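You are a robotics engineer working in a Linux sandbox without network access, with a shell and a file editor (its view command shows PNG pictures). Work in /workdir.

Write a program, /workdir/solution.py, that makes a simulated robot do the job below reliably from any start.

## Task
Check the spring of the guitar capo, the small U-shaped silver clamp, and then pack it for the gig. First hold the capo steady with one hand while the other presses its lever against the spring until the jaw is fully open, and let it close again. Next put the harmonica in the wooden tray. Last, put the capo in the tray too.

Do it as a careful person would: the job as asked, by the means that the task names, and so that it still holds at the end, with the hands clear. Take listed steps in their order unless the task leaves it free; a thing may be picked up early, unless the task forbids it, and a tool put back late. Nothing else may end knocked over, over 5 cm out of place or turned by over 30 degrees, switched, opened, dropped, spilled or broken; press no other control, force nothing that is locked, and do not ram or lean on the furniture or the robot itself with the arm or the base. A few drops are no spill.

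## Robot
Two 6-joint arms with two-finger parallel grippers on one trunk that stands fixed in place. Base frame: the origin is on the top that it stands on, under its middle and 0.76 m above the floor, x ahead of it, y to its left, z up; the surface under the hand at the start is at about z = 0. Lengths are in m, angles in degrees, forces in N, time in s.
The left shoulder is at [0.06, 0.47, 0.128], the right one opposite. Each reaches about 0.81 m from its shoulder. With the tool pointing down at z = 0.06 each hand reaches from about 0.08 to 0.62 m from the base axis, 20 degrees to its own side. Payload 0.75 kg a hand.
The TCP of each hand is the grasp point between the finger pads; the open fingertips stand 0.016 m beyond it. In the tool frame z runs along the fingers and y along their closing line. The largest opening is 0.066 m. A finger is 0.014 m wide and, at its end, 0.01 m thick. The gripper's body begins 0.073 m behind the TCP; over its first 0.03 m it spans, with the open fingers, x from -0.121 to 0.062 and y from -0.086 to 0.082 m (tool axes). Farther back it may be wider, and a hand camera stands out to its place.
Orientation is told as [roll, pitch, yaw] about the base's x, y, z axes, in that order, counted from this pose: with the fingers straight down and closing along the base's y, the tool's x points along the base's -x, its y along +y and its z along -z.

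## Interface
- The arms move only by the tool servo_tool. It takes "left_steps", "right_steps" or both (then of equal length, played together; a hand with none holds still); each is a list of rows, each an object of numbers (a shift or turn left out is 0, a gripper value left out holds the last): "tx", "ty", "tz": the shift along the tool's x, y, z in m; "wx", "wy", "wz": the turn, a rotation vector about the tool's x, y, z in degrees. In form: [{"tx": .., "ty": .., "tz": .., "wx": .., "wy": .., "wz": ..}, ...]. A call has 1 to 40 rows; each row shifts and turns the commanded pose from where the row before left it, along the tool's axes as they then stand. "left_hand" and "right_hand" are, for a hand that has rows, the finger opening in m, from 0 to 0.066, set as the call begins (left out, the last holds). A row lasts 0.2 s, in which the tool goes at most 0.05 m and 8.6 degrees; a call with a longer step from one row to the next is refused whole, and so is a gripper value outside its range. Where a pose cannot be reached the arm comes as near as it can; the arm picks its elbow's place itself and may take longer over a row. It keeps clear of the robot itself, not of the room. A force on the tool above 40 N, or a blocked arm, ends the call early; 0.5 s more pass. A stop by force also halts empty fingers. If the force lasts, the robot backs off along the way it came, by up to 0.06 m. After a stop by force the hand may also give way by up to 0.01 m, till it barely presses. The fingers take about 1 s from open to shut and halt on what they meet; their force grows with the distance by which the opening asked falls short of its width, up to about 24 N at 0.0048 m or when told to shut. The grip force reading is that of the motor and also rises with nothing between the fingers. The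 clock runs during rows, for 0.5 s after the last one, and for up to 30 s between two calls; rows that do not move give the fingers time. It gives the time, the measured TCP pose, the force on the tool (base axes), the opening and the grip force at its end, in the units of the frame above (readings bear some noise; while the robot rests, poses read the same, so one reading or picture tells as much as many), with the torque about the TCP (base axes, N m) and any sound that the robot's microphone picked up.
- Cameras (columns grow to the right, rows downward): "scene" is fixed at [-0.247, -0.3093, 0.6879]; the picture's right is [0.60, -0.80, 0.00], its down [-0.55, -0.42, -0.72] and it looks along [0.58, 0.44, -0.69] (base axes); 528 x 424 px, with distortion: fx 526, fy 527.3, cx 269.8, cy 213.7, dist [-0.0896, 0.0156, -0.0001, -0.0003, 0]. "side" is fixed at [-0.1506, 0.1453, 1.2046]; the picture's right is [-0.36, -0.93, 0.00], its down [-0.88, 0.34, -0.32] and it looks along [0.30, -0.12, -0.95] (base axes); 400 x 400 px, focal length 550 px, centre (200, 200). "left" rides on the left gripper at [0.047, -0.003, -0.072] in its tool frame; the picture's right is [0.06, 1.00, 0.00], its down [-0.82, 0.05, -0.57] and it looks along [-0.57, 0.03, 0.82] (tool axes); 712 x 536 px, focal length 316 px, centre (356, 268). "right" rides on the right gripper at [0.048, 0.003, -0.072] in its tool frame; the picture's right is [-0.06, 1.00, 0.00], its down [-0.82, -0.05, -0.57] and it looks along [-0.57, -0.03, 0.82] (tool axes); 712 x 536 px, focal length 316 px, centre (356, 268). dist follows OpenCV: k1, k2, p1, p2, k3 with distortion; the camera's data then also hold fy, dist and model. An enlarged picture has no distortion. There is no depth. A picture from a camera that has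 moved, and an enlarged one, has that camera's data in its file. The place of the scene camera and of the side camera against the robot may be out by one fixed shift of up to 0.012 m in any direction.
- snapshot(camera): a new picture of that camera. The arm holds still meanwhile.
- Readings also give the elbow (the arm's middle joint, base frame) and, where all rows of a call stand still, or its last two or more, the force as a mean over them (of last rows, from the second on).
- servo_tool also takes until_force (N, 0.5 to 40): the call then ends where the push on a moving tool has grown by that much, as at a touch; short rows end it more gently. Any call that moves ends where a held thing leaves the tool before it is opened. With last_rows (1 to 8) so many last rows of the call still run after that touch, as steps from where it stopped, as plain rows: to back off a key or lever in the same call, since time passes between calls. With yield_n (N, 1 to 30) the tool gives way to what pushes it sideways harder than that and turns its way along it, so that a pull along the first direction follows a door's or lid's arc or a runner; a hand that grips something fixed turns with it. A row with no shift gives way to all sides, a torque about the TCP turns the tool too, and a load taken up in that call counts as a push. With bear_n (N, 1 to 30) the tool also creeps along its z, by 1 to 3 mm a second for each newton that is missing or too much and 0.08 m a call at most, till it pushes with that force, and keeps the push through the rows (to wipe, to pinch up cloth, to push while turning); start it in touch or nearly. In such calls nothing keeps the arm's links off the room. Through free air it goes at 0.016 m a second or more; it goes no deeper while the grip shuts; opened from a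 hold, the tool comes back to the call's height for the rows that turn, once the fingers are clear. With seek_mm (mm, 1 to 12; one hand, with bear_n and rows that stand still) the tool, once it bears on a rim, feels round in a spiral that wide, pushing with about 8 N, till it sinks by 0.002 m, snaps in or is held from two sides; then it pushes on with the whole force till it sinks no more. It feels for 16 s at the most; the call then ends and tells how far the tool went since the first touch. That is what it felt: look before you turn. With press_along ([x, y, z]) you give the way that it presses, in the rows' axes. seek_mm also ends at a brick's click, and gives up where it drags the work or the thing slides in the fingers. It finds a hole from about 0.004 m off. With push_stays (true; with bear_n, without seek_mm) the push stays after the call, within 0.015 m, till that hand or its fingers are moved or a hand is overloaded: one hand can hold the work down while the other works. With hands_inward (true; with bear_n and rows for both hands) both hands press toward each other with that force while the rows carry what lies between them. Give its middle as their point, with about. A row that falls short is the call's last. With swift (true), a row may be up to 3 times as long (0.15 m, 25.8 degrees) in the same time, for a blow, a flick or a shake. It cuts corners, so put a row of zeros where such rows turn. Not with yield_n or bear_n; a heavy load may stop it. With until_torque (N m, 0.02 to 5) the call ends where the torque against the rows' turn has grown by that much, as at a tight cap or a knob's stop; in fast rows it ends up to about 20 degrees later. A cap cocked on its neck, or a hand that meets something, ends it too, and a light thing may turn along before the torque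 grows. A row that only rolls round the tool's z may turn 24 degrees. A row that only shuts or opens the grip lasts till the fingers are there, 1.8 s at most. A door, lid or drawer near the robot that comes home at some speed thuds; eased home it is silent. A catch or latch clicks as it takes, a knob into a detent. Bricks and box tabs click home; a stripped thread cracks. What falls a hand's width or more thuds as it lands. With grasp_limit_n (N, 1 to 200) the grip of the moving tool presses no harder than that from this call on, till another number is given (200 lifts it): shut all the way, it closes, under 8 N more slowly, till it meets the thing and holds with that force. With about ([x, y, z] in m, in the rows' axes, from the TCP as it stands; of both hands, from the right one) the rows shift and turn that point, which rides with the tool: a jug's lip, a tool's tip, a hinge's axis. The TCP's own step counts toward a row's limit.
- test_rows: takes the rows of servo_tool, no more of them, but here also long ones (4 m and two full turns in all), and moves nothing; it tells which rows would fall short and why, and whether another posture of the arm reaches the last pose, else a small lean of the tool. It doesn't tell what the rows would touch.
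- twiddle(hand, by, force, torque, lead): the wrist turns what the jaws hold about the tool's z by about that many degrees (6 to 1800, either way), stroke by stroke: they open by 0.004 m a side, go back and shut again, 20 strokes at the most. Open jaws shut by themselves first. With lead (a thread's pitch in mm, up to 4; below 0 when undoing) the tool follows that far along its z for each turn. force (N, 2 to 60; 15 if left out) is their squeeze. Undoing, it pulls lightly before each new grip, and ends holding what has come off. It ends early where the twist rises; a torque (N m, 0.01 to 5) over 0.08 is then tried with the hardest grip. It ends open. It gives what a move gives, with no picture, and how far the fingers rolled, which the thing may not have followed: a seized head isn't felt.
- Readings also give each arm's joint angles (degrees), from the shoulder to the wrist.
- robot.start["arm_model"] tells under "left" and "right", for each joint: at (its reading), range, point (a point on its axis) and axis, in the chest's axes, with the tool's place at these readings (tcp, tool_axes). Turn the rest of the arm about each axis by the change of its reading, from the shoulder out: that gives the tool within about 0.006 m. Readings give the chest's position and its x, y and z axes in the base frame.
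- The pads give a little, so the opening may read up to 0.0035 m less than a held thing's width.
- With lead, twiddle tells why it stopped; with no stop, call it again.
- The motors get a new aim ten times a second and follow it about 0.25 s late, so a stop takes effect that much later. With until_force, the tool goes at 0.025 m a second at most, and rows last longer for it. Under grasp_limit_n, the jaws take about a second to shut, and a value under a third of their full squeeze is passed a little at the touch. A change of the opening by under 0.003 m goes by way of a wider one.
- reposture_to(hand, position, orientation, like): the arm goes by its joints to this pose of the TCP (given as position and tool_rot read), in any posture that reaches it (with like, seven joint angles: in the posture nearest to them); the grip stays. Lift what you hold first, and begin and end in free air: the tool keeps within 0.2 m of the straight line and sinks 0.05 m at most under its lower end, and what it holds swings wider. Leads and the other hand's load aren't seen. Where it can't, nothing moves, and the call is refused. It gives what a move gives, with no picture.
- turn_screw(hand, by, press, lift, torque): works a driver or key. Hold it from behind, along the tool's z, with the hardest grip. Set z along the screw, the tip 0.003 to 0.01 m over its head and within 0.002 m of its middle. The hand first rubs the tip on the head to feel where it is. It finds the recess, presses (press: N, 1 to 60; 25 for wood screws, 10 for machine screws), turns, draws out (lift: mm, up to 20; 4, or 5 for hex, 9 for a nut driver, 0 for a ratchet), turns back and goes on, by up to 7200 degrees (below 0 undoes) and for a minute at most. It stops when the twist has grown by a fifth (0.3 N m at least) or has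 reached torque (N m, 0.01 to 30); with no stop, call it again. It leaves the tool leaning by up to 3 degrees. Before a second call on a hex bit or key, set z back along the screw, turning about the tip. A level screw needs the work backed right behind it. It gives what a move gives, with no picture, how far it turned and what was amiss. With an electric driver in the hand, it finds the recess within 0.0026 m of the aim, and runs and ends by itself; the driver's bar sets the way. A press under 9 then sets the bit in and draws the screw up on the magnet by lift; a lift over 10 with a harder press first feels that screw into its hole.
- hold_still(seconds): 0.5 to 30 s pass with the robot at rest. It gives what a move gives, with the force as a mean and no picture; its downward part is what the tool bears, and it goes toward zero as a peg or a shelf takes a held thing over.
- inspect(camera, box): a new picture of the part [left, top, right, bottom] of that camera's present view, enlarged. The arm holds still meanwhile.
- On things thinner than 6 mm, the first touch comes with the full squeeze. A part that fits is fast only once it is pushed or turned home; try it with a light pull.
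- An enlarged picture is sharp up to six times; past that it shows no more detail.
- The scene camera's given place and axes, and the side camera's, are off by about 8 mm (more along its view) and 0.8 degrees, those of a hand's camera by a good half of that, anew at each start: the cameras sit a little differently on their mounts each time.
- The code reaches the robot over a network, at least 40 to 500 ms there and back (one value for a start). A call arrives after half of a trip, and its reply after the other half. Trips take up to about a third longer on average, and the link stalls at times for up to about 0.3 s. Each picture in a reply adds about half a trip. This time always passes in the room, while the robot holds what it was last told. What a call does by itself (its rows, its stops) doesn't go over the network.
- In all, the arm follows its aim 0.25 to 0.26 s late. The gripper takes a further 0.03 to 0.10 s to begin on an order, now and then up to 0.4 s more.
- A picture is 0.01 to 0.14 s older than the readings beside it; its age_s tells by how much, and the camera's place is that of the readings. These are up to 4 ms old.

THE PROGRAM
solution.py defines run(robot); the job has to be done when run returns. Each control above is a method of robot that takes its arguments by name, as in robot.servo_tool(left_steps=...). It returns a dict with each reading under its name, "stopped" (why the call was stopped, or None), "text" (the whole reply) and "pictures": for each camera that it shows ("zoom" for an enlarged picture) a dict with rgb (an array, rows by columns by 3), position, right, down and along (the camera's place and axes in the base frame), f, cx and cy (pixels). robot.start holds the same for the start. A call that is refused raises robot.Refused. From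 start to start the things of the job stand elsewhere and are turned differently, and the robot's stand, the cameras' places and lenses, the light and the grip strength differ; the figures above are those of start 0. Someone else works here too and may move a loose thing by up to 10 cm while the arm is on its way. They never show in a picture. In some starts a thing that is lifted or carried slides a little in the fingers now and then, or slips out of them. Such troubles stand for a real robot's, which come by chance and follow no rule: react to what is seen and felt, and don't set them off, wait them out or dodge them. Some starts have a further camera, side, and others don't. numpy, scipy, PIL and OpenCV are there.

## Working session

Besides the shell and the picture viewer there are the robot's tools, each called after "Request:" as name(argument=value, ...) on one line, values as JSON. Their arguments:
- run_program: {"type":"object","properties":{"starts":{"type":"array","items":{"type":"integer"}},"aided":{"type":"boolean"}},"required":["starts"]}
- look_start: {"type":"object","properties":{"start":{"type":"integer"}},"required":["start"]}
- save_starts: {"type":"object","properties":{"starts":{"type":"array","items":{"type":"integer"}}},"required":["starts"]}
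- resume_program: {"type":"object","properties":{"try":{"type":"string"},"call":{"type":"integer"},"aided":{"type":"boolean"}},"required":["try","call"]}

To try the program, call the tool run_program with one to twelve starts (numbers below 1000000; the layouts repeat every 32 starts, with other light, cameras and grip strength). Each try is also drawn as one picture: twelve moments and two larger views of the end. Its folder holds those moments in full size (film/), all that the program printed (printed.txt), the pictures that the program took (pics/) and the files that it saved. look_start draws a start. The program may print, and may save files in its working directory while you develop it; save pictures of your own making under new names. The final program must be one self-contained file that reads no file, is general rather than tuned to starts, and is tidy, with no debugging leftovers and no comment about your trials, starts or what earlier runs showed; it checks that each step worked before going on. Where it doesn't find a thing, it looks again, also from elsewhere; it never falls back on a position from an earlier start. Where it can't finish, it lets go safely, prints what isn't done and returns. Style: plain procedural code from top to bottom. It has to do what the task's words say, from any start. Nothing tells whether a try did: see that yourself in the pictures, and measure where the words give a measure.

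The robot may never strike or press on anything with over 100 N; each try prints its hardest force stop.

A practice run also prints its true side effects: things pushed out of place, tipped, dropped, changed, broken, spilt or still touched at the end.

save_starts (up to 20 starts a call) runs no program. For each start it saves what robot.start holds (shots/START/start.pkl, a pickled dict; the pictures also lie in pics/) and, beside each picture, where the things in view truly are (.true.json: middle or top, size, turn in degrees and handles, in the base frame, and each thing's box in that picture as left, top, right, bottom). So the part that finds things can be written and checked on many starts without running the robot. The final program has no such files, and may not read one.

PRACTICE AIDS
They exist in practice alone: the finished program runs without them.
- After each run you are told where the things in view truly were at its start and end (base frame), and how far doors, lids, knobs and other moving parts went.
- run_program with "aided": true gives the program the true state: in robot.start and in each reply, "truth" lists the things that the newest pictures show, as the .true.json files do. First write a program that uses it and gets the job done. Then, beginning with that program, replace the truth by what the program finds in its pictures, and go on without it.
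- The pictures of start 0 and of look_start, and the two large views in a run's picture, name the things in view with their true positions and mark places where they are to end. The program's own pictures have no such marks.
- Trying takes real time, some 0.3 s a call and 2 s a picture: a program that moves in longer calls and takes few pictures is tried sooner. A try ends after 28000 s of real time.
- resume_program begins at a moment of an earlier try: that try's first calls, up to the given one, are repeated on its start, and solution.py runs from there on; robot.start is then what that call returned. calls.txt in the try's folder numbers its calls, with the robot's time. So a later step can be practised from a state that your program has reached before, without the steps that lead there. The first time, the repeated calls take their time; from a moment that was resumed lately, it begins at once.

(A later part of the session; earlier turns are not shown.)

Request:
run_program(starts=[43,45,47,48,49,50,51,53,55,56], aided=true)

```text
start 43: the program ran to its end; ended at 624 s after 265 calls; force stops 0; side effects: none; picture: runs/040_start43/film.png
truly, at the start (base frame, m): guitar capo middle [0.284, -0.117, 0.006], turned 111.0 degrees; capo jaw middle [0.298, -0.112, 0.006], turned to -0.0 degrees (shut 0.0, open 25.0); harmonica middle [0.235, 0.306, 0.011], turned 108.0 degrees; wooden tray top [0.17, 0.03, 0.006], turned 0.0 degrees; drive gain knob middle [0.166, -0.148, 0.043], turned to 135.0 degrees (shut 0.0, open 270.0); drive tone knob middle [0.166, -0.182, 0.043], turned to 135.0 degrees (shut 0.0, open 270.0); power strip switch middle [0.502, 0.365, 0.04], turned to 12.0 degrees (shut -12.0, open 12.0); aa battery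 middle [0.3, 0.0, 0.007], turned 0.0 degrees; patch lead plug middle [0.199, -0.181, 0.018], turned -90.0 degrees; patch lead middle [0.258, -0.225, 0.011]; wooden tray middle [0.17, 0.03, 0.023], turned 0.0 degrees; drive pedal footswitch middle [0.094, -0.165, 0.046], slid to -0.0 (shut 0.0, open 0.002); drive pedal middle [0.13, -0.165, 0.018], turned -90.0 degrees; echo time knob middle [0.166, -0.268, 0.043], turned to 135.0 degrees (shut 0.0, open 270.0); patch lead plug middle [0.199, -0.269, 0.018], turned -90.0 degrees; echo mix knob middle [0.166, -0.302, 0.043], turned to 135.0 degrees (shut 0.0, open 270.0)
truly, at the end (base frame, m): guitar capo middle [0.424, -0.183, 0.006], turned 2.0 degrees; capo jaw middle [0.424, -0.197, 0.006], turned to -0.0 degrees (shut 0.0, open 25.0); harmonica middle [0.233, 0.37, 0.014], turned 96.0 degrees; wooden tray top [0.17, 0.03, 0.006], turned 0.0 degrees; patch lead middle [0.258, -0.225, 0.011]; patch lead plug middle [0.199, -0.269, 0.018], turned -90.0 degrees; power strip switch middle [0.502, 0.365, 0.04], turned to 12.0 degrees (shut -12.0, open 12.0); patch lead plug middle [0.199, -0.181, 0.018], turned -90.0 degrees; echo time knob middle [0.166, -0.268, 0.043], turned to 135.0 degrees (shut 0.0, open 270.0); echo mix knob middle [0.166, -0.302, 0.043], turned to 135.0 degrees (shut 0.0, open 270.0); drive tone knob middle [0.166, -0.182, 0.043], turned to 135.0 degrees (shut 0.0, open 270.0); pick tin middle [0.27, 0.52, 0.012], turned 0.0 degrees; guitar pick middle [0.285, 0.521, 0.005], turned -180.0 degrees; drive gain knob middle [0.166, -0.148, 0.043], turned to 135.0 degrees (shut 0.0, open 270.0); guitar pick middle [0.255, 0.519, 0.005], turned 0.0 degrees; echo pedal middle [0.13, -0.285, 0.018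], turned -90.0 degrees
truly, parts that move: capo jaw turns from 0 (shut) to 25 (open) degrees: -0 at the start, -0 to 25 on the way, -0 at the end; drive gain knob turns from 0 (shut) to 270 (open) degrees: 135 at the start, 135 to 135 on the way, 135 at the end; drive tone knob turns from 0 (shut) to 270 (open) degrees: 135 at the start, 135 to 135 on the way, 135 at the end; power strip switch turns from -12 (shut) to 12 (open) degrees: 12 at the start, 12 to 12 on the way, 12 at the end; drive pedal footswitch slides from 0 (shut) to 2 (open) mm: -0 at the start, -0 to -0 on the way, -0 at the end; echo time knob turns from 0 (shut) to 270 (open) degrees: 135 at the start, 135 to 135 on the way, 135 at the end; echo mix knob turns from 0 (shut) to 270 (open) degrees: 135 at the start, 135 to 135 on the way, 135 at the end; echo pedal footswitch slides from 0 (shut) to 2 (open) mm: -0 at the start, -0 to -0 on the way, -0 at the end
Not done: put the harmonica in the tray; put the capo in the tray

start 45: the program ran to its end; ended at 297 s after 137 calls; force stops 0; side effects: none; picture: runs/040_start45/film.png
truly, at the start (base frame, m): guitar capo middle [0.385, -0.005, 0.006], turned -126.0 degrees; capo jaw middle [0.374, 0.003, 0.006], turned to -0.0 degrees (shut 0.0, open 25.0); harmonica middle [0.24, 0.355, 0.011], turned 117.0 degrees; wooden tray top [0.17, 0.08, 0.006], turned 0.0 degrees; aa battery middle [0.3, 0.05, 0.007], turned 0.0 degrees; drive gain knob middle [0.166, -0.098, 0.043], turned to 135.0 degrees (shut 0.0, open 270.0); patch lead plug middle [0.199, -0.131, 0.018], turned -90.0 degrees; patch lead middle [0.258, -0.175, 0.011]; drive tone knob middle [0.166, -0.132, 0.043], turned to 135.0 degrees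 (shut 0.0, open 270.0); power strip switch middle [0.502, 0.415, 0.04], turned to 12.0 degrees (shut -12.0, open 12.0); wooden tray middle [0.17, 0.08, 0.023], turned 0.0 degrees; drive pedal middle [0.13, -0.115, 0.018], turned -90.0 degrees; patch lead plug middle [0.199, -0.219, 0.018], turned -90.0 degrees; echo time knob middle [0.166, -0.218, 0.043], turned to 135.0 degrees (shut 0.0, open 270.0); guitar pick middle [0.285, 0.571, 0.005], turned -180.0 degrees; pick tin middle [0.27, 0.57, 0.012], turned 0.0 degrees
truly, at the end (base frame, m): guitar capo middle [0.22, 0.078, 0.012], turned 133.0 degrees; capo jaw middle [0.23, 0.088, 0.012], turned to -0.0 degrees (shut 0.0, open 25.0); harmonica middle [0.138, 0.083, 0.017], turned -138.0 degrees; wooden tray top [0.17, 0.08, 0.006], turned 0.0 degrees; patch lead middle [0.258, -0.175, 0.011]; patch lead plug middle [0.199, -0.219, 0.018], turned -90.0 degrees; echo mix knob middle [0.166, -0.252, 0.043], turned to 135.0 degrees (shut 0.0, open 270.0); echo time knob middle [0.166, -0.218, 0.043], turned to 135.0 degrees (shut 0.0, open 270.0); power strip switch middle [0.502, 0.415, 0.04], turned to 12.0 degrees (shut -12.0, open 12.0); patch lead plug middle [0.199, -0.131, 0.018], turned -90.0 degrees; drive tone knob middle [0.166, -0.132, 0.043], turned to 135.0 degrees (shut 0.0, open 270.0); drive gain knob middle [0.166, -0.098, 0.043], turned to 135.0 degrees (shut 0.0, open 270.0); echo pedal middle [0.13, -0.235, 0.018], turned -90.0 degrees; wooden tray middle [0.17, 0.08, 0.023], turned 0.0 degrees; pick tin middle [0.27, 0.57, 0.012], turned 0.0 degrees; guitar pick middle [0.285, 0.571, 0.005], turned -180.0 degrees
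truly, parts that move: capo jaw turns from 0 (shut) to 25 (open) degrees: -0 at the start, -0 to 25 on the way, -0 at the end; drive gain knob turns from 0 (shut) to 270 (open) degrees: 135 at the start, 135 to 135 on the way, 135 at the end; drive tone knob turns from 0 (shut) to 270 (open) degrees: 135 at the start, 135 to 135 on the way, 135 at the end; power strip switch turns from -12 (shut) to 12 (open) degrees: 12 at the start, 12 to 12 on the way, 12 at the end; echo time knob turns from 0 (shut) to 270 (open) degrees: 135 at the start, 135 to 135 on the way, 135 at the end; echo mix knob turns from 0 (shut) to 270 (open) degrees: 135 at the start, 135 to 135 on the way, 135 at the end; drive pedal footswitch slides from 0 (shut) to 2 (open) mm: -0 at the start, -0 to -0 on the way, -0 at the end; echo pedal footswitch slides from 0 (shut) to 2 (open) mm: -0 at the start, -0 to -0 on the way, -0 at the end
All done.

start 47: the program ran to its end; ended at 281 s after 133 calls; force stops 0; side effects: none; picture: runs/040_start47/film.png
truly, at the start (base frame, m): guitar capo middle [0.328, -0.237, 0.006], turned 34.0 degrees; capo jaw middle [0.335, -0.249, 0.006], turned to -0.0 degrees (shut 0.0, open 25.0); harmonica middle [0.177, 0.209, 0.011], turned -48.0 degrees; wooden tray top [0.17, 0.03, 0.006], turned 0.0 degrees; aa battery middle [0.3, 0.0, 0.007], turned 0.0 degrees; patch lead middle [0.258, -0.225, 0.011]; wooden tray middle [0.17, 0.03, 0.023], turned 0.0 degrees; patch lead plug middle [0.199, -0.269, 0.018], turned -90.0 degrees; echo time knob middle [0.166, -0.268, 0.043], turned to 135.0 degrees (shut 0.0, open 270.0); echo mix knob middle [0.166, -0.302, 0.043], turned to 135.0 degrees (shut 0.0, open 270.0);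 patch lead plug middle [0.199, -0.181, 0.018], turned -90.0 degrees; drive tone knob middle [0.166, -0.182, 0.043], turned to 135.0 degrees (shut 0.0, open 270.0); drive gain knob middle [0.166, -0.148, 0.043], turned to 135.0 degrees (shut 0.0, open 270.0); echo pedal middle [0.13, -0.285, 0.018], turned -90.0 degrees; echo pedal footswitch middle [0.094, -0.285, 0.046], slid to -0.0 (shut 0.0, open 0.002); drive pedal middle [0.13, -0.165, 0.018], turned -90.0 degrees
truly, at the end (base frame, m): guitar capo middle [0.218, 0.026, 0.012], turned 130.0 degrees; capo jaw middle [0.229, 0.034, 0.012], turned to -0.0 degrees (shut 0.0, open 25.0); harmonica middle [0.137, 0.027, 0.017], turned 40.0 degrees; wooden tray top [0.17, 0.029, 0.006], turned 0.0 degrees; patch lead middle [0.258, -0.225, 0.011]; patch lead plug middle [0.199, -0.269, 0.018], turned -90.0 degrees; patch lead plug middle [0.199, -0.181, 0.018], turned -90.0 degrees; power strip switch middle [0.502, 0.365, 0.04], turned to 12.0 degrees (shut -12.0, open 12.0); echo time knob middle [0.166, -0.268, 0.043], turned to 135.0 degrees (shut 0.0, open 270.0); echo mix knob middle [0.166, -0.302, 0.043], turned to 135.0 degrees (shut 0.0, open 270.0); drive tone knob middle [0.166, -0.182, 0.043], turned to 135.0 degrees (shut 0.0, open 270.0); drive gain knob middle [0.166, -0.148, 0.043], turned to 135.0 degrees (shut 0.0, open 270.0); pick tin middle [0.27, 0.52, 0.012], turned 0.0 degrees; guitar pick middle [0.285, 0.521, 0.005], turned -180.0 degrees; guitar pick middle [0.255, 0.519, 0.005], turned 0.0 degrees; echo pedal middle [0.13, -0.285, 0.018], turned -90.0 degrees
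truly, parts that move: capo jaw turns from 0 (shut) to 25 (open) degrees: -0 at the start, -0 to 25 on the way, -0 at the end; echo time knob turns from 0 (shut) to 270 (open) degrees: 135 at the start, 135 to 135 on the way, 135 at the end; echo mix knob turns from 0 (shut) to 270 (open) degrees: 135 at the start, 135 to 135 on the way, 135 at the end; drive tone knob turns from 0 (shut) to 270 (open) degrees: 135 at the start, 135 to 135 on the way, 135 at the end; drive gain knob turns from 0 (shut) to 270 (open) degrees: 135 at the start, 135 to 135 on the way, 135 at the end; echo pedal footswitch slides from 0 (shut) to 2 (open) mm: -0 at the start, -0 to -0 on the way, -0 at the end; drive pedal footswitch slides from 0 (shut) to 2 (open) mm: -0 at the start, -0 to -0 on the way, -0 at the end; power strip switch turns from -12 (shut) to 12 (open) degrees: 12 at the start, 12 to 12 on the way, 12 at the end
All done.

start 48: the program ran to its end; ended at 274 s after 130 calls; force stops 0; side effects: none; picture: runs/040_start48/film.png
truly, at the start (base frame, m): guitar capo middle [0.358, 0.004, 0.006], turned -12.0 degrees; capo jaw middle [0.355, -0.01, 0.006], turned to -0.0 degrees (shut 0.0, open 25.0); harmonica middle [0.168, 0.273, 0.011], turned 73.0 degrees; wooden tray top [0.17, 0.08, 0.006], turned 0.0 degrees; aa battery middle [0.3, 0.05, 0.007], turned 0.0 degrees; drive gain knob middle [0.166, -0.098, 0.043], turned to 135.0 degrees (shut 0.0, open 270.0); drive tone knob middle [0.166, -0.132, 0.043], turned to 135.0 degrees (shut 0.0, open 270.0); patch lead plug middle [0.199, -0.131, 0.018], turned -90.0 degrees; patch lead middle [0.258, -0.175, 0.011]; wooden tray middle [0.17, 0.08, 0.023], turned 0.0 degrees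; drive pedal middle [0.13, -0.115, 0.018], turned -90.0 degrees; echo time knob middle [0.166, -0.218, 0.043], turned to 135.0 degrees (shut 0.0, open 270.0); patch lead plug middle [0.199, -0.219, 0.018], turned -90.0 degrees; echo mix knob middle [0.166, -0.252, 0.043], turned to 135.0 degrees (shut 0.0, open 270.0); power strip switch middle [0.502, 0.415, 0.04], turned to 12.0 degrees (shut -12.0, open 12.0); echo pedal middle [0.13, -0.235, 0.018], turned -90.0 degrees
truly, at the end (base frame, m): guitar capo middle [0.221, 0.073, 0.012], turned 129.0 degrees; capo jaw middle [0.232, 0.082, 0.012], turned to -0.0 degrees (shut 0.0, open 25.0); harmonica middle [0.138, 0.082, 0.017], turned -139.0 degrees; wooden tray top [0.17, 0.08, 0.006], turned 0.0 degrees; patch lead middle [0.258, -0.175, 0.011]; patch lead plug middle [0.199, -0.219, 0.018], turned -90.0 degrees; echo mix knob middle [0.166, -0.252, 0.043], turned to 135.0 degrees (shut 0.0, open 270.0); echo time knob middle [0.166, -0.218, 0.043], turned to 135.0 degrees (shut 0.0, open 270.0); power strip switch middle [0.502, 0.415, 0.04], turned to 12.0 degrees (shut -12.0, open 12.0); patch lead plug middle [0.199, -0.131, 0.018], turned -90.0 degrees; drive tone knob middle [0.166, -0.132, 0.043], turned to 135.0 degrees (shut 0.0, open 270.0); drive gain knob middle [0.166, -0.098, 0.043], turned to 135.0 degrees (shut 0.0, open 270.0); echo pedal middle [0.13, -0.235, 0.018], turned -90.0 degrees; pick tin middle [0.27, 0.57, 0.012], turned 0.0 degrees; guitar pick middle [0.285, 0.571, 0.005], turned -180.0 degrees; guitar pick middle [0.255, 0.569, 0.005], turned 0.0 degrees
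truly, parts that move: capo jaw turns from 0 (shut) to 25 (open) degrees: -0 at the start, -0 to 25 on the way, -0 at the end; drive gain knob turns from 0 (shut) to 270 (open) degrees: 135 at the start, 135 to 135 on the way, 135 at the end; drive tone knob turns from 0 (shut) to 270 (open) degrees: 135 at the start, 135 to 135 on the way, 135 at the end; echo time knob turns from 0 (shut) to 270 (open) degrees: 135 at the start, 135 to 135 on the way, 135 at the end; echo mix knob turns from 0 (shut) to 270 (open) degrees: 135 at the start, 135 to 135 on the way, 135 at the end; power strip switch turns from -12 (shut) to 12 (open) degrees: 12 at the start, 12 to 12 on the way, 12 at the end; drive pedal footswitch slides from 0 (shut) to 2 (open) mm: -0 at the start, -0 to -0 on the way, -0 at the end; echo pedal footswitch slides from 0 (shut) to 2 (open) mm: -0 at the start, -0 to -0 on the way, -0 at the end
All done.

start 49: the program ran to its end; ended at 257 s after 118 calls; force stops 0; side effects: none; picture: runs/040_start49/film.png
truly, at the start (base frame, m): guitar capo middle [0.399, 0.004, 0.006], turned -113.0 degrees; capo jaw middle [0.386, 0.01, 0.006], turned to -0.0 degrees (shut 0.0, open 25.0); harmonica middle [0.256, 0.232, 0.011], turned 151.0 degrees; wooden tray top [0.17, 0.03, 0.006], turned 0.0 degrees; aa battery middle [0.3, 0.0, 0.007], turned 0.0 degrees; drive gain knob middle [0.166, -0.148, 0.043], turned to 135.0 degrees (shut 0.0, open 270.0); patch lead plug middle [0.199, -0.181, 0.018], turned -90.0 degrees; patch lead middle [0.258, -0.225, 0.011]; drive tone knob middle [0.166, -0.182, 0.043], turned to 135.0 degrees (shut 0.0, open 270.0); wooden tray middle [0.17, 0.03, 0.023], turned 0.0 degrees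; drive pedal middle [0.13, -0.165, 0.018], turned -90.0 degrees; patch lead plug middle [0.199, -0.269, 0.018], turned -90.0 degrees; echo time knob middle [0.166, -0.268, 0.043], turned to 135.0 degrees (shut 0.0, open 270.0); drive pedal footswitch middle [0.094, -0.165, 0.046], slid to -0.0 (shut 0.0, open 0.002); echo mix knob middle [0.166, -0.302, 0.043], turned to 135.0 degrees (shut 0.0, open 270.0); echo pedal middle [0.13, -0.285, 0.018], turned -90.0 degrees
truly, at the end (base frame, m): guitar capo middle [0.226, 0.031, 0.012], turned 129.0 degrees; capo jaw middle [0.237, 0.04, 0.012], turned to -0.0 degrees (shut 0.0, open 25.0); harmonica middle [0.141, 0.036, 0.017], turned -139.0 degrees; wooden tray top [0.171, 0.031, 0.006], turned 0.0 degrees; patch lead middle [0.258, -0.225, 0.011]; patch lead plug middle [0.199, -0.269, 0.018], turned -90.0 degrees; patch lead plug middle [0.199, -0.181, 0.018], turned -90.0 degrees; echo time knob middle [0.166, -0.268, 0.043], turned to 135.0 degrees (shut 0.0, open 270.0); echo mix knob middle [0.166, -0.302, 0.043], turned to 135.0 degrees (shut 0.0, open 270.0); drive tone knob middle [0.166, -0.182, 0.043], turned to 135.0 degrees (shut 0.0, open 270.0); pick tin middle [0.27, 0.52, 0.012], turned 0.0 degrees; guitar pick middle [0.285, 0.521, 0.005], turned -180.0 degrees; drive gain knob middle [0.166, -0.148, 0.043], turned to 135.0 degrees (shut 0.0, open 270.0); guitar pick middle [0.255, 0.519, 0.005], turned 0.0 degrees; echo pedal middle [0.13, -0.285, 0.018], turned -90.0 degrees; drive pedal middle [0.13, -0.165, 0.018], turned -90.0 degrees
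truly, parts that move: capo jaw turns from 0 (shut) to 25 (open) degrees: -0 at the start, -0 to 25 on the way, -0 at the end; drive gain knob turns from 0 (shut) to 270 (open) degrees: 135 at the start, 135 to 135 on the way, 135 at the end; drive tone knob turns from 0 (shut) to 270 (open) degrees: 135 at the start, 135 to 135 on the way, 135 at the end; echo time knob turns from 0 (shut) to 270 (open) degrees: 135 at the start, 135 to 135 on the way, 135 at the end; drive pedal footswitch slides from 0 (shut) to 2 (open) mm: -0 at the start, -0 to -0 on the way, -0 at the end; echo mix knob turns from 0 (shut) to 270 (open) degrees: 135 at the start, 135 to 135 on the way, 135 at the end; echo pedal footswitch slides from 0 (shut) to 2 (open) mm: -0 at the start, -0 to -0 on the way, -0 at the end; power strip switch turns from -12 (shut) to 12 (open) degrees: 12 at the start, 12 to 12 on the way, 12 at the end
All done.

start 50: the program ran to its end; ended at 299 s after 139 calls; force stops 0; side effects: none; picture: runs/040_start50/film.png
truly, at the start (base frame, m): guitar capo middle [0.374, -0.214, 0.006], turned -61.0 degrees; capo jaw middle [0.361, -0.22, 0.006], turned to -0.0 degrees (shut 0.0, open 25.0); harmonica middle [0.248, 0.129, 0.011], turned -8.0 degrees; wooden tray top [0.17, 0.03, 0.006], turned 0.0 degrees; aa battery middle [0.3, 0.0, 0.007], turned 0.0 degrees; wooden tray middle [0.17, 0.03, 0.023], turned 0.0 degrees; drive tone knob middle [0.166, -0.182, 0.043], turned to 135.0 degrees (shut 0.0, open 270.0); patch lead middle [0.258, -0.225, 0.011]; drive gain knob middle [0.166, -0.148, 0.043], turned to 135.0 degrees (shut 0.0, open 270.0); patch lead plug middle [0.199, -0.181, 0.018], turned -90.0 degrees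; echo time knob middle [0.166, -0.268, 0.043], turned to 135.0 degrees (shut 0.0, open 270.0); patch lead plug middle [0.199, -0.269, 0.018], turned -90.0 degrees; echo mix knob middle [0.166, -0.302, 0.043], turned to 135.0 degrees (shut 0.0, open 270.0); drive pedal middle [0.13, -0.165, 0.018], turned -90.0 degrees; drive pedal footswitch middle [0.094, -0.165, 0.046], slid to -0.0 (shut 0.0, open 0.002); echo pedal middle [0.13, -0.285, 0.018], turned -90.0 degrees
truly, at the end (base frame, m): guitar capo middle [0.221, 0.023, 0.012], turned 130.0 degrees; capo jaw middle [0.232, 0.032, 0.012], turned to -0.0 degrees (shut 0.0, open 25.0); harmonica middle [0.139, 0.029, 0.017], turned 41.0 degrees; wooden tray top [0.17, 0.03, 0.006], turned 0.0 degrees; patch lead middle [0.258, -0.225, 0.011]; patch lead plug middle [0.199, -0.269, 0.018], turned -90.0 degrees; power strip switch middle [0.502, 0.365, 0.04], turned to 12.0 degrees (shut -12.0, open 12.0); patch lead plug middle [0.199, -0.181, 0.018], turned -90.0 degrees; echo time knob middle [0.166, -0.268, 0.043], turned to 135.0 degrees (shut 0.0, open 270.0); echo mix knob middle [0.166, -0.302, 0.043], turned to 135.0 degrees (shut 0.0, open 270.0); drive tone knob middle [0.166, -0.182, 0.043], turned to 135.0 degrees (shut 0.0, open 270.0); pick tin middle [0.27, 0.52, 0.012], turned 0.0 degrees; drive gain knob middle [0.166, -0.148, 0.043], turned to 135.0 degrees (shut 0.0, open 270.0); echo pedal middle [0.13, -0.285, 0.018], turned -90.0 degrees; drive pedal middle [0.13, -0.165, 0.018], turned -90.0 degrees; aa battery middle [0.3, 0.0, 0.007], turned 0.0 degrees
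truly, parts that move: capo jaw turns from 0 (shut) to 25 (open) degrees: -0 at the start, -0 to 25 on the way, -0 at the end; drive tone knob turns from 0 (shut) to 270 (open) degrees: 135 at the start, 135 to 135 on the way, 135 at the end; drive gain knob turns from 0 (shut) to 270 (open) degrees: 135 at the start, 135 to 135 on the way, 135 at the end; echo time knob turns from 0 (shut) to 270 (open) degrees: 135 at the start, 135 to 135 on the way, 135 at the end; echo mix knob turns from 0 (shut) to 270 (open) degrees: 135 at the start, 135 to 135 on the way, 135 at the end; drive pedal footswitch slides from 0 (shut) to 2 (open) mm: -0 at the start, -0 to -0 on the way, -0 at the end; echo pedal footswitch slides from 0 (shut) to 2 (open) mm: -0 at the start, -0 to -0 on the way, -0 at the end; power strip switch turns from -12 (shut) to 12 (open) degrees: 12 at the start, 12 to 12 on the way, 12 at the end
All done.

start 51: the program ran to its end; ended at 413 s after 184 calls; force stops 0; side effects: none; picture: runs/040_start51/film.png
truly, at the start (base frame, m): guitar capo middle [0.387, -0.183, 0.006], turned 82.0 degrees; capo jaw middle [0.401, -0.185, 0.006], turned to -0.0 degrees (shut 0.0, open 25.0); harmonica middle [0.237, 0.384, 0.011], turned 99.0 degrees; wooden tray top [0.22, 0.08, 0.006], turned 0.0 degrees; patch lead middle [0.308, -0.175, 0.011]; patch lead plug middle [0.249, -0.131, 0.018], turned -90.0 degrees; drive tone knob middle [0.216, -0.132, 0.043], turned to 135.0 degrees (shut 0.0, open 270.0); patch lead plug middle [0.249, -0.219, 0.018], turned -90.0 degrees; drive gain knob middle [0.216, -0.098, 0.043], turned to 135.0 degrees (shut 0.0, open 270.0); echo time knob middle [0.216, -0.218, 0.043],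 turned to 135.0 degrees (shut 0.0, open 270.0); echo mix knob middle [0.216, -0.252, 0.043], turned to 135.0 degrees (shut 0.0, open 270.0); aa battery middle [0.35, 0.05, 0.007], turned 0.0 degrees; drive pedal middle [0.18, -0.115, 0.018], turned -90.0 degrees; echo pedal middle [0.18, -0.235, 0.018], turned -90.0 degrees; wooden tray middle [0.22, 0.08, 0.023], turned 0.0 degrees; power strip switch middle [0.552, 0.415, 0.04], turned to 12.0 degrees (shut -12.0, open 12.0)
truly, at the end (base frame, m): guitar capo middle [0.274, 0.069, 0.012], turned 127.0 degrees; capo jaw middle [0.286, 0.077, 0.012], turned to -0.0 degrees (shut 0.0, open 25.0); harmonica middle [0.189, 0.079, 0.017], turned -140.0 degrees; wooden tray top [0.219, 0.078, 0.006], turned -1.0 degrees; patch lead middle [0.308, -0.175, 0.011]; patch lead plug middle [0.249, -0.219, 0.018], turned -90.0 degrees; echo mix knob middle [0.216, -0.252, 0.043], turned to 135.0 degrees (shut 0.0, open 270.0); echo time knob middle [0.216, -0.218, 0.043], turned to 135.0 degrees (shut 0.0, open 270.0); patch lead plug middle [0.249, -0.131, 0.018], turned -90.0 degrees; drive tone knob middle [0.216, -0.132, 0.043], turned to 135.0 degrees (shut 0.0, open 270.0); drive gain knob middle [0.216, -0.098, 0.043], turned to 135.0 degrees (shut 0.0, open 270.0); echo pedal middle [0.18, -0.235, 0.018], turned -90.0 degrees; echo pedal footswitch middle [0.144, -0.235, 0.046], slid to -0.0 (shut 0.0, open 0.002); drive pedal middle [0.18, -0.115, 0.018], turned -90.0 degrees; power strip switch middle [0.552, 0.415, 0.04], turned to 12.0 degrees (shut -12.0, open 12.0); drive pedal footswitch middle [0.144, -0.115, 0.046], slid to -0.0 (shut 0.0, open 0.002)
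truly, parts that move: capo jaw turns from 0 (shut) to 25 (open) degrees: -0 at the start, -0 to 25 on the way, -0 at the end; drive tone knob turns from 0 (shut) to 270 (open) degrees: 135 at the start, 135 to 135 on the way, 135 at the end; drive gain knob turns from 0 (shut) to 270 (open) degrees: 135 at the start, 135 to 135 on the way, 135 at the end; echo time knob turns from 0 (shut) to 270 (open) degrees: 135 at the start, 135 to 135 on the way, 135 at the end; echo mix knob turns from 0 (shut) to 270 (open) degrees: 135 at the start, 135 to 135 on the way, 135 at the end; power strip switch turns from -12 (shut) to 12 (open) degrees: 12 at the start, 12 to 12 on the way, 12 at the end; drive pedal footswitch slides from 0 (shut) to 2 (open) mm: -0 at the start, -0 to -0 on the way, -0 at the end; echo pedal footswitch slides from 0 (shut) to 2 (open) mm: -0 at the start, -0 to -0 on the way, -0 at the end
All done.

start 53: the program ran to its end; ended at 233 s after 111 calls; force stops 0; side effects: none; picture: runs/040_start53/film.png
truly, at the start (base frame, m): guitar capo middle [0.427, -0.24, 0.006], turned -14.0 degrees; capo jaw middle [0.423, -0.254, 0.006], turned to -0.0 degrees (shut 0.0, open 25.0); harmonica middle [0.174, 0.23, 0.011], turned 53.0 degrees; wooden tray top [0.22, 0.03, 0.006], turned 0.0 degrees; aa battery middle [0.35, 0.0, 0.007], turned 0.0 degrees; patch lead middle [0.308, -0.225, 0.011]; patch lead plug middle [0.249, -0.181, 0.018], turned -90.0 degrees; drive tone knob middle [0.216, -0.182, 0.043], turned to 135.0 degrees (shut 0.0, open 270.0); drive gain knob middle [0.216, -0.148, 0.043], turned to 135.0 degrees (shut 0.0, open 270.0); patch lead plug middle [0.249, -0.269, 0.018], turned -90.0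 degrees; wooden tray middle [0.22, 0.03, 0.023], turned 0.0 degrees; echo time knob middle [0.216, -0.268, 0.043], turned to 135.0 degrees (shut 0.0, open 270.0); echo mix knob middle [0.216, -0.302, 0.043], turned to 135.0 degrees (shut 0.0, open 270.0); drive pedal middle [0.18, -0.165, 0.018], turned -90.0 degrees; drive pedal footswitch middle [0.144, -0.165, 0.046], slid to -0.0 (shut 0.0, open 0.002); echo pedal middle [0.18, -0.285, 0.018], turned -90.0 degrees
truly, at the end (base frame, m): guitar capo middle [0.274, 0.022, 0.012], turned 128.0 degrees; capo jaw middle [0.286, 0.03, 0.012], turned to -0.0 degrees (shut 0.0, open 25.0); harmonica middle [0.186, 0.03, 0.017], turned -139.0 degrees; wooden tray top [0.22, 0.03, 0.006], turned 0.0 degrees; patch lead middle [0.308, -0.225, 0.011]; patch lead plug middle [0.249, -0.269, 0.018], turned -90.0 degrees; echo time knob middle [0.216, -0.268, 0.043], turned to 135.0 degrees (shut 0.0, open 270.0); patch lead plug middle [0.249, -0.181, 0.018], turned -90.0 degrees; drive tone knob middle [0.216, -0.182, 0.043], turned to 135.0 degrees (shut 0.0, open 270.0); echo mix knob middle [0.216, -0.302, 0.043], turned to 135.0 degrees (shut 0.0, open 270.0); drive gain knob middle [0.216, -0.148, 0.043], turned to 135.0 degrees (shut 0.0, open 270.0); echo pedal middle [0.18, -0.285, 0.018], turned -90.0 degrees; pick tin middle [0.32, 0.52, 0.012], turned 0.0 degrees; drive pedal middle [0.18, -0.165, 0.018], turned -90.0 degrees; echo pedal footswitch middle [0.144, -0.285, 0.046], slid to -0.0 (shut 0.0, open 0.002); drive pedal footswitch middle [0.144, -0.165, 0.046], slid to -0.0 (shut 0.0, open 0.002)
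truly, parts that move: capo jaw turns from 0 (shut) to 25 (open) degrees: -0 at the start, -0 to 25 on the way, -0 at the end; drive tone knob turns from 0 (shut) to 270 (open) degrees: 135 at the start, 135 to 135 on the way, 135 at the end; drive gain knob turns from 0 (shut) to 270 (open) degrees: 135 at the start, 135 to 135 on the way, 135 at the end; echo time knob turns from 0 (shut) to 270 (open) degrees: 135 at the start, 135 to 135 on the way, 135 at the end; echo mix knob turns from 0 (shut) to 270 (open) degrees: 135 at the start, 135 to 135 on the way, 135 at the end; drive pedal footswitch slides from 0 (shut) to 2 (open) mm: -0 at the start, -0 to -0 on the way, -0 at the end; echo pedal footswitch slides from 0 (shut) to 2 (open) mm: -0 at the start, -0 to -0 on the way, -0 at the end; power strip switch turns from -12 (shut) to 12 (open) degrees: 12 at the start, 12 to 12 on the way, 12 at the end
All done.

start 55: the program ran to its end; ended at 267 s after 133 calls; force stops 0; side effects: none; picture: runs/040_start55/film.png
truly, at the start (base frame, m): guitar capo middle [0.491, -0.06, 0.006], turned 160.0 degrees; capo jaw middle [0.496, -0.047, 0.006], turned to -0.0 degrees (shut 0.0, open 25.0); harmonica middle [0.307, 0.154, 0.011], turned -19.0 degrees; wooden tray top [0.22, 0.03, 0.006], turned 0.0 degrees; patch lead middle [0.308, -0.225, 0.011]; patch lead plug middle [0.249, -0.181, 0.018], turned -90.0 degrees; drive tone knob middle [0.216, -0.182, 0.043], turned to 135.0 degrees (shut 0.0, open 270.0); drive gain knob middle [0.216, -0.148, 0.043], turned to 135.0 degrees (shut 0.0, open 270.0); patch lead plug middle [0.249, -0.269, 0.018], turned -90.0 degrees; echo time knob middle [0.216, -0.268, 0.043],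 turned to 135.0 degrees (shut 0.0, open 270.0); aa battery middle [0.35, 0.0, 0.007], turned 0.0 degrees; echo mix knob middle [0.216, -0.302, 0.043], turned to 135.0 degrees (shut 0.0, open 270.0); drive pedal middle [0.18, -0.165, 0.018], turned -90.0 degrees; wooden tray middle [0.22, 0.03, 0.023], turned 0.0 degrees; drive pedal footswitch middle [0.144, -0.165, 0.046], slid to -0.0 (shut 0.0, open 0.002); echo pedal middle [0.18, -0.285, 0.018], turned -90.0 degrees
truly, at the end (base frame, m): guitar capo middle [0.273, 0.023, 0.012], turned 130.0 degrees; capo jaw middle [0.285, 0.031, 0.012], turned to -0.0 degrees (shut 0.0, open 25.0); harmonica middle [0.19, 0.028, 0.017], turned 42.0 degrees; wooden tray top [0.22, 0.03, 0.006], turned 0.0 degrees; patch lead middle [0.308, -0.225, 0.011]; patch lead plug middle [0.249, -0.269, 0.018], turned -90.0 degrees; echo time knob middle [0.216, -0.268, 0.043], turned to 135.0 degrees (shut 0.0, open 270.0); patch lead plug middle [0.249, -0.181, 0.018], turned -90.0 degrees; echo mix knob middle [0.216, -0.302, 0.043], turned to 135.0 degrees (shut 0.0, open 270.0); drive tone knob middle [0.216, -0.182, 0.043], turned to 135.0 degrees (shut 0.0, open 270.0); drive gain knob middle [0.216, -0.148, 0.043], turned to 135.0 degrees (shut 0.0, open 270.0); echo pedal middle [0.18, -0.285, 0.018], turned -90.0 degrees; drive pedal middle [0.18, -0.165, 0.018], turned -90.0 degrees; echo pedal footswitch middle [0.144, -0.285, 0.046], slid to -0.0 (shut 0.0, open 0.002); drive pedal footswitch middle [0.144, -0.165, 0.046], slid to -0.0 (shut 0.0, open 0.002); power strip switch middle [0.552, 0.365, 0.04], turned to 12.0 degrees (shut -12.0, open 12.0)
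truly, parts that move: capo jaw turns from 0 (shut) to 25 (open) degrees: -0 at the start, -0 to 25 on the way, -0 at the end; drive tone knob turns from 0 (shut) to 270 (open) degrees: 135 at the start, 135 to 135 on the way, 135 at the end; drive gain knob turns from 0 (shut) to 270 (open) degrees: 135 at the start, 135 to 135 on the way, 135 at the end; echo time knob turns from 0 (shut) to 270 (open) degrees: 135 at the start, 135 to 135 on the way, 135 at the end; echo mix knob turns from 0 (shut) to 270 (open) degrees: 135 at the start, 135 to 135 on the way, 135 at the end; drive pedal footswitch slides from 0 (shut) to 2 (open) mm: -0 at the start, -0 to -0 on the way, -0 at the end; echo pedal footswitch slides from 0 (shut) to 2 (open) mm: -0 at the start, -0 to -0 on the way, -0 at the end; power strip switch turns from -12 (shut) to 12 (open) degrees: 12 at the start, 12 to 12 on the way, 12 at the end
All done.

start 56: the program ran to its end; ended at 312 s after 128 calls; force stops 0; side effects: none; picture: runs/040_start56/film.png
truly, at the start (base frame, m): guitar capo middle [0.385, -0.229, 0.006], turned -138.0 degrees; capo jaw middle [0.376, -0.218, 0.006], turned to -0.0 degrees (shut 0.0, open 25.0); harmonica middle [0.197, 0.268, 0.011], turned -81.0 degrees; wooden tray top [0.22, -0.02, 0.006], turned 0.0 degrees; aa battery middle [0.35, -0.05, 0.007], turned 0.0 degrees; wooden tray middle [0.22, -0.02, 0.023], turned 0.0 degrees; drive gain knob middle [0.216, -0.198, 0.043], turned to 135.0 degrees (shut 0.0, open 270.0); drive tone knob middle [0.216, -0.232, 0.043], turned to 135.0 degrees (shut 0.0, open 270.0); patch lead plug middle [0.249, -0.231, 0.018], turned -90.0 degrees; patch lead middle [0.308, -0.275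, 0.011]; drive pedal footswitch middle [0.144, -0.215, 0.046], slid to -0.0 (shut 0.0, open 0.002); echo time knob middle [0.216, -0.318, 0.043], turned to 135.0 degrees (shut 0.0, open 270.0); drive pedal middle [0.18, -0.215, 0.018], turned -90.0 degrees; patch lead plug middle [0.249, -0.319, 0.018], turned -90.0 degrees; echo mix knob middle [0.216, -0.352, 0.043], turned to 135.0 degrees (shut 0.0, open 270.0); echo pedal footswitch middle [0.144, -0.335, 0.046], slid to -0.0 (shut 0.0, open 0.002)
truly, at the end (base frame, m): guitar capo middle [0.269, -0.027, 0.012], turned 136.0 degrees; capo jaw middle [0.28, -0.017, 0.012], turned to -0.0 degrees (shut 0.0, open 25.0); harmonica middle [0.187, -0.021, 0.017], turned 41.0 degrees; wooden tray top [0.22, -0.02, 0.006], turned 0.0 degrees; patch lead middle [0.308, -0.275, 0.011]; patch lead plug middle [0.249, -0.231, 0.018], turned -90.0 degrees; drive tone knob middle [0.216, -0.232, 0.043], turned to 135.0 degrees (shut 0.0, open 270.0); drive gain knob middle [0.216, -0.198, 0.043], turned to 135.0 degrees (shut 0.0, open 270.0); patch lead plug middle [0.249, -0.319, 0.018], turned -90.0 degrees; echo time knob middle [0.216, -0.318, 0.043], turned to 135.0 degrees (shut 0.0, open 270.0); pick tin middle [0.32, 0.47, 0.012], turned 0.0 degrees; guitar pick middle [0.305, 0.469, 0.005], turned 0.0 degrees; guitar pick middle [0.335, 0.471, 0.005], turned -180.0 degrees; echo mix knob middle [0.216, -0.352, 0.043], turned to 135.0 degrees (shut 0.0, open 270.0); drive pedal middle [0.18, -0.215, 0.018], turned -90.0 degrees; aa battery middle [0.35, -0.05, 0.007], turned 0.0 degrees
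truly, parts that move: capo jaw turns from 0 (shut) to 25 (open) degrees: -0 at the start, -0 to 25 on the way, -0 at the end; drive gain knob turns from 0 (shut) to 270 (open) degrees: 135 at the start, 135 to 135 on the way, 135 at the end; drive tone knob turns from 0 (shut) to 270 (open) degrees: 135 at the start, 135 to 135 on the way, 135 at the end; drive pedal footswitch slides from 0 (shut) to 2 (open) mm: -0 at the start, -0 to -0 on the way, -0 at the end; echo time knob turns from 0 (shut) to 270 (open) degrees: 135 at the start, 135 to 135 on the way, 135 at the end; echo mix knob turns from 0 (shut) to 270 (open) degrees: 135 at the start, 135 to 135 on the way, 135 at the end; echo pedal footswitch slides from 0 (shut) to 2 (open) mm: -0 at the start, -0 to -0 on the way, -0 at the end; power strip switch turns from -12 (shut) to 12 (open) degrees: 12 at the start, 12 to 12 on the way, 12 at the end
All done.
```

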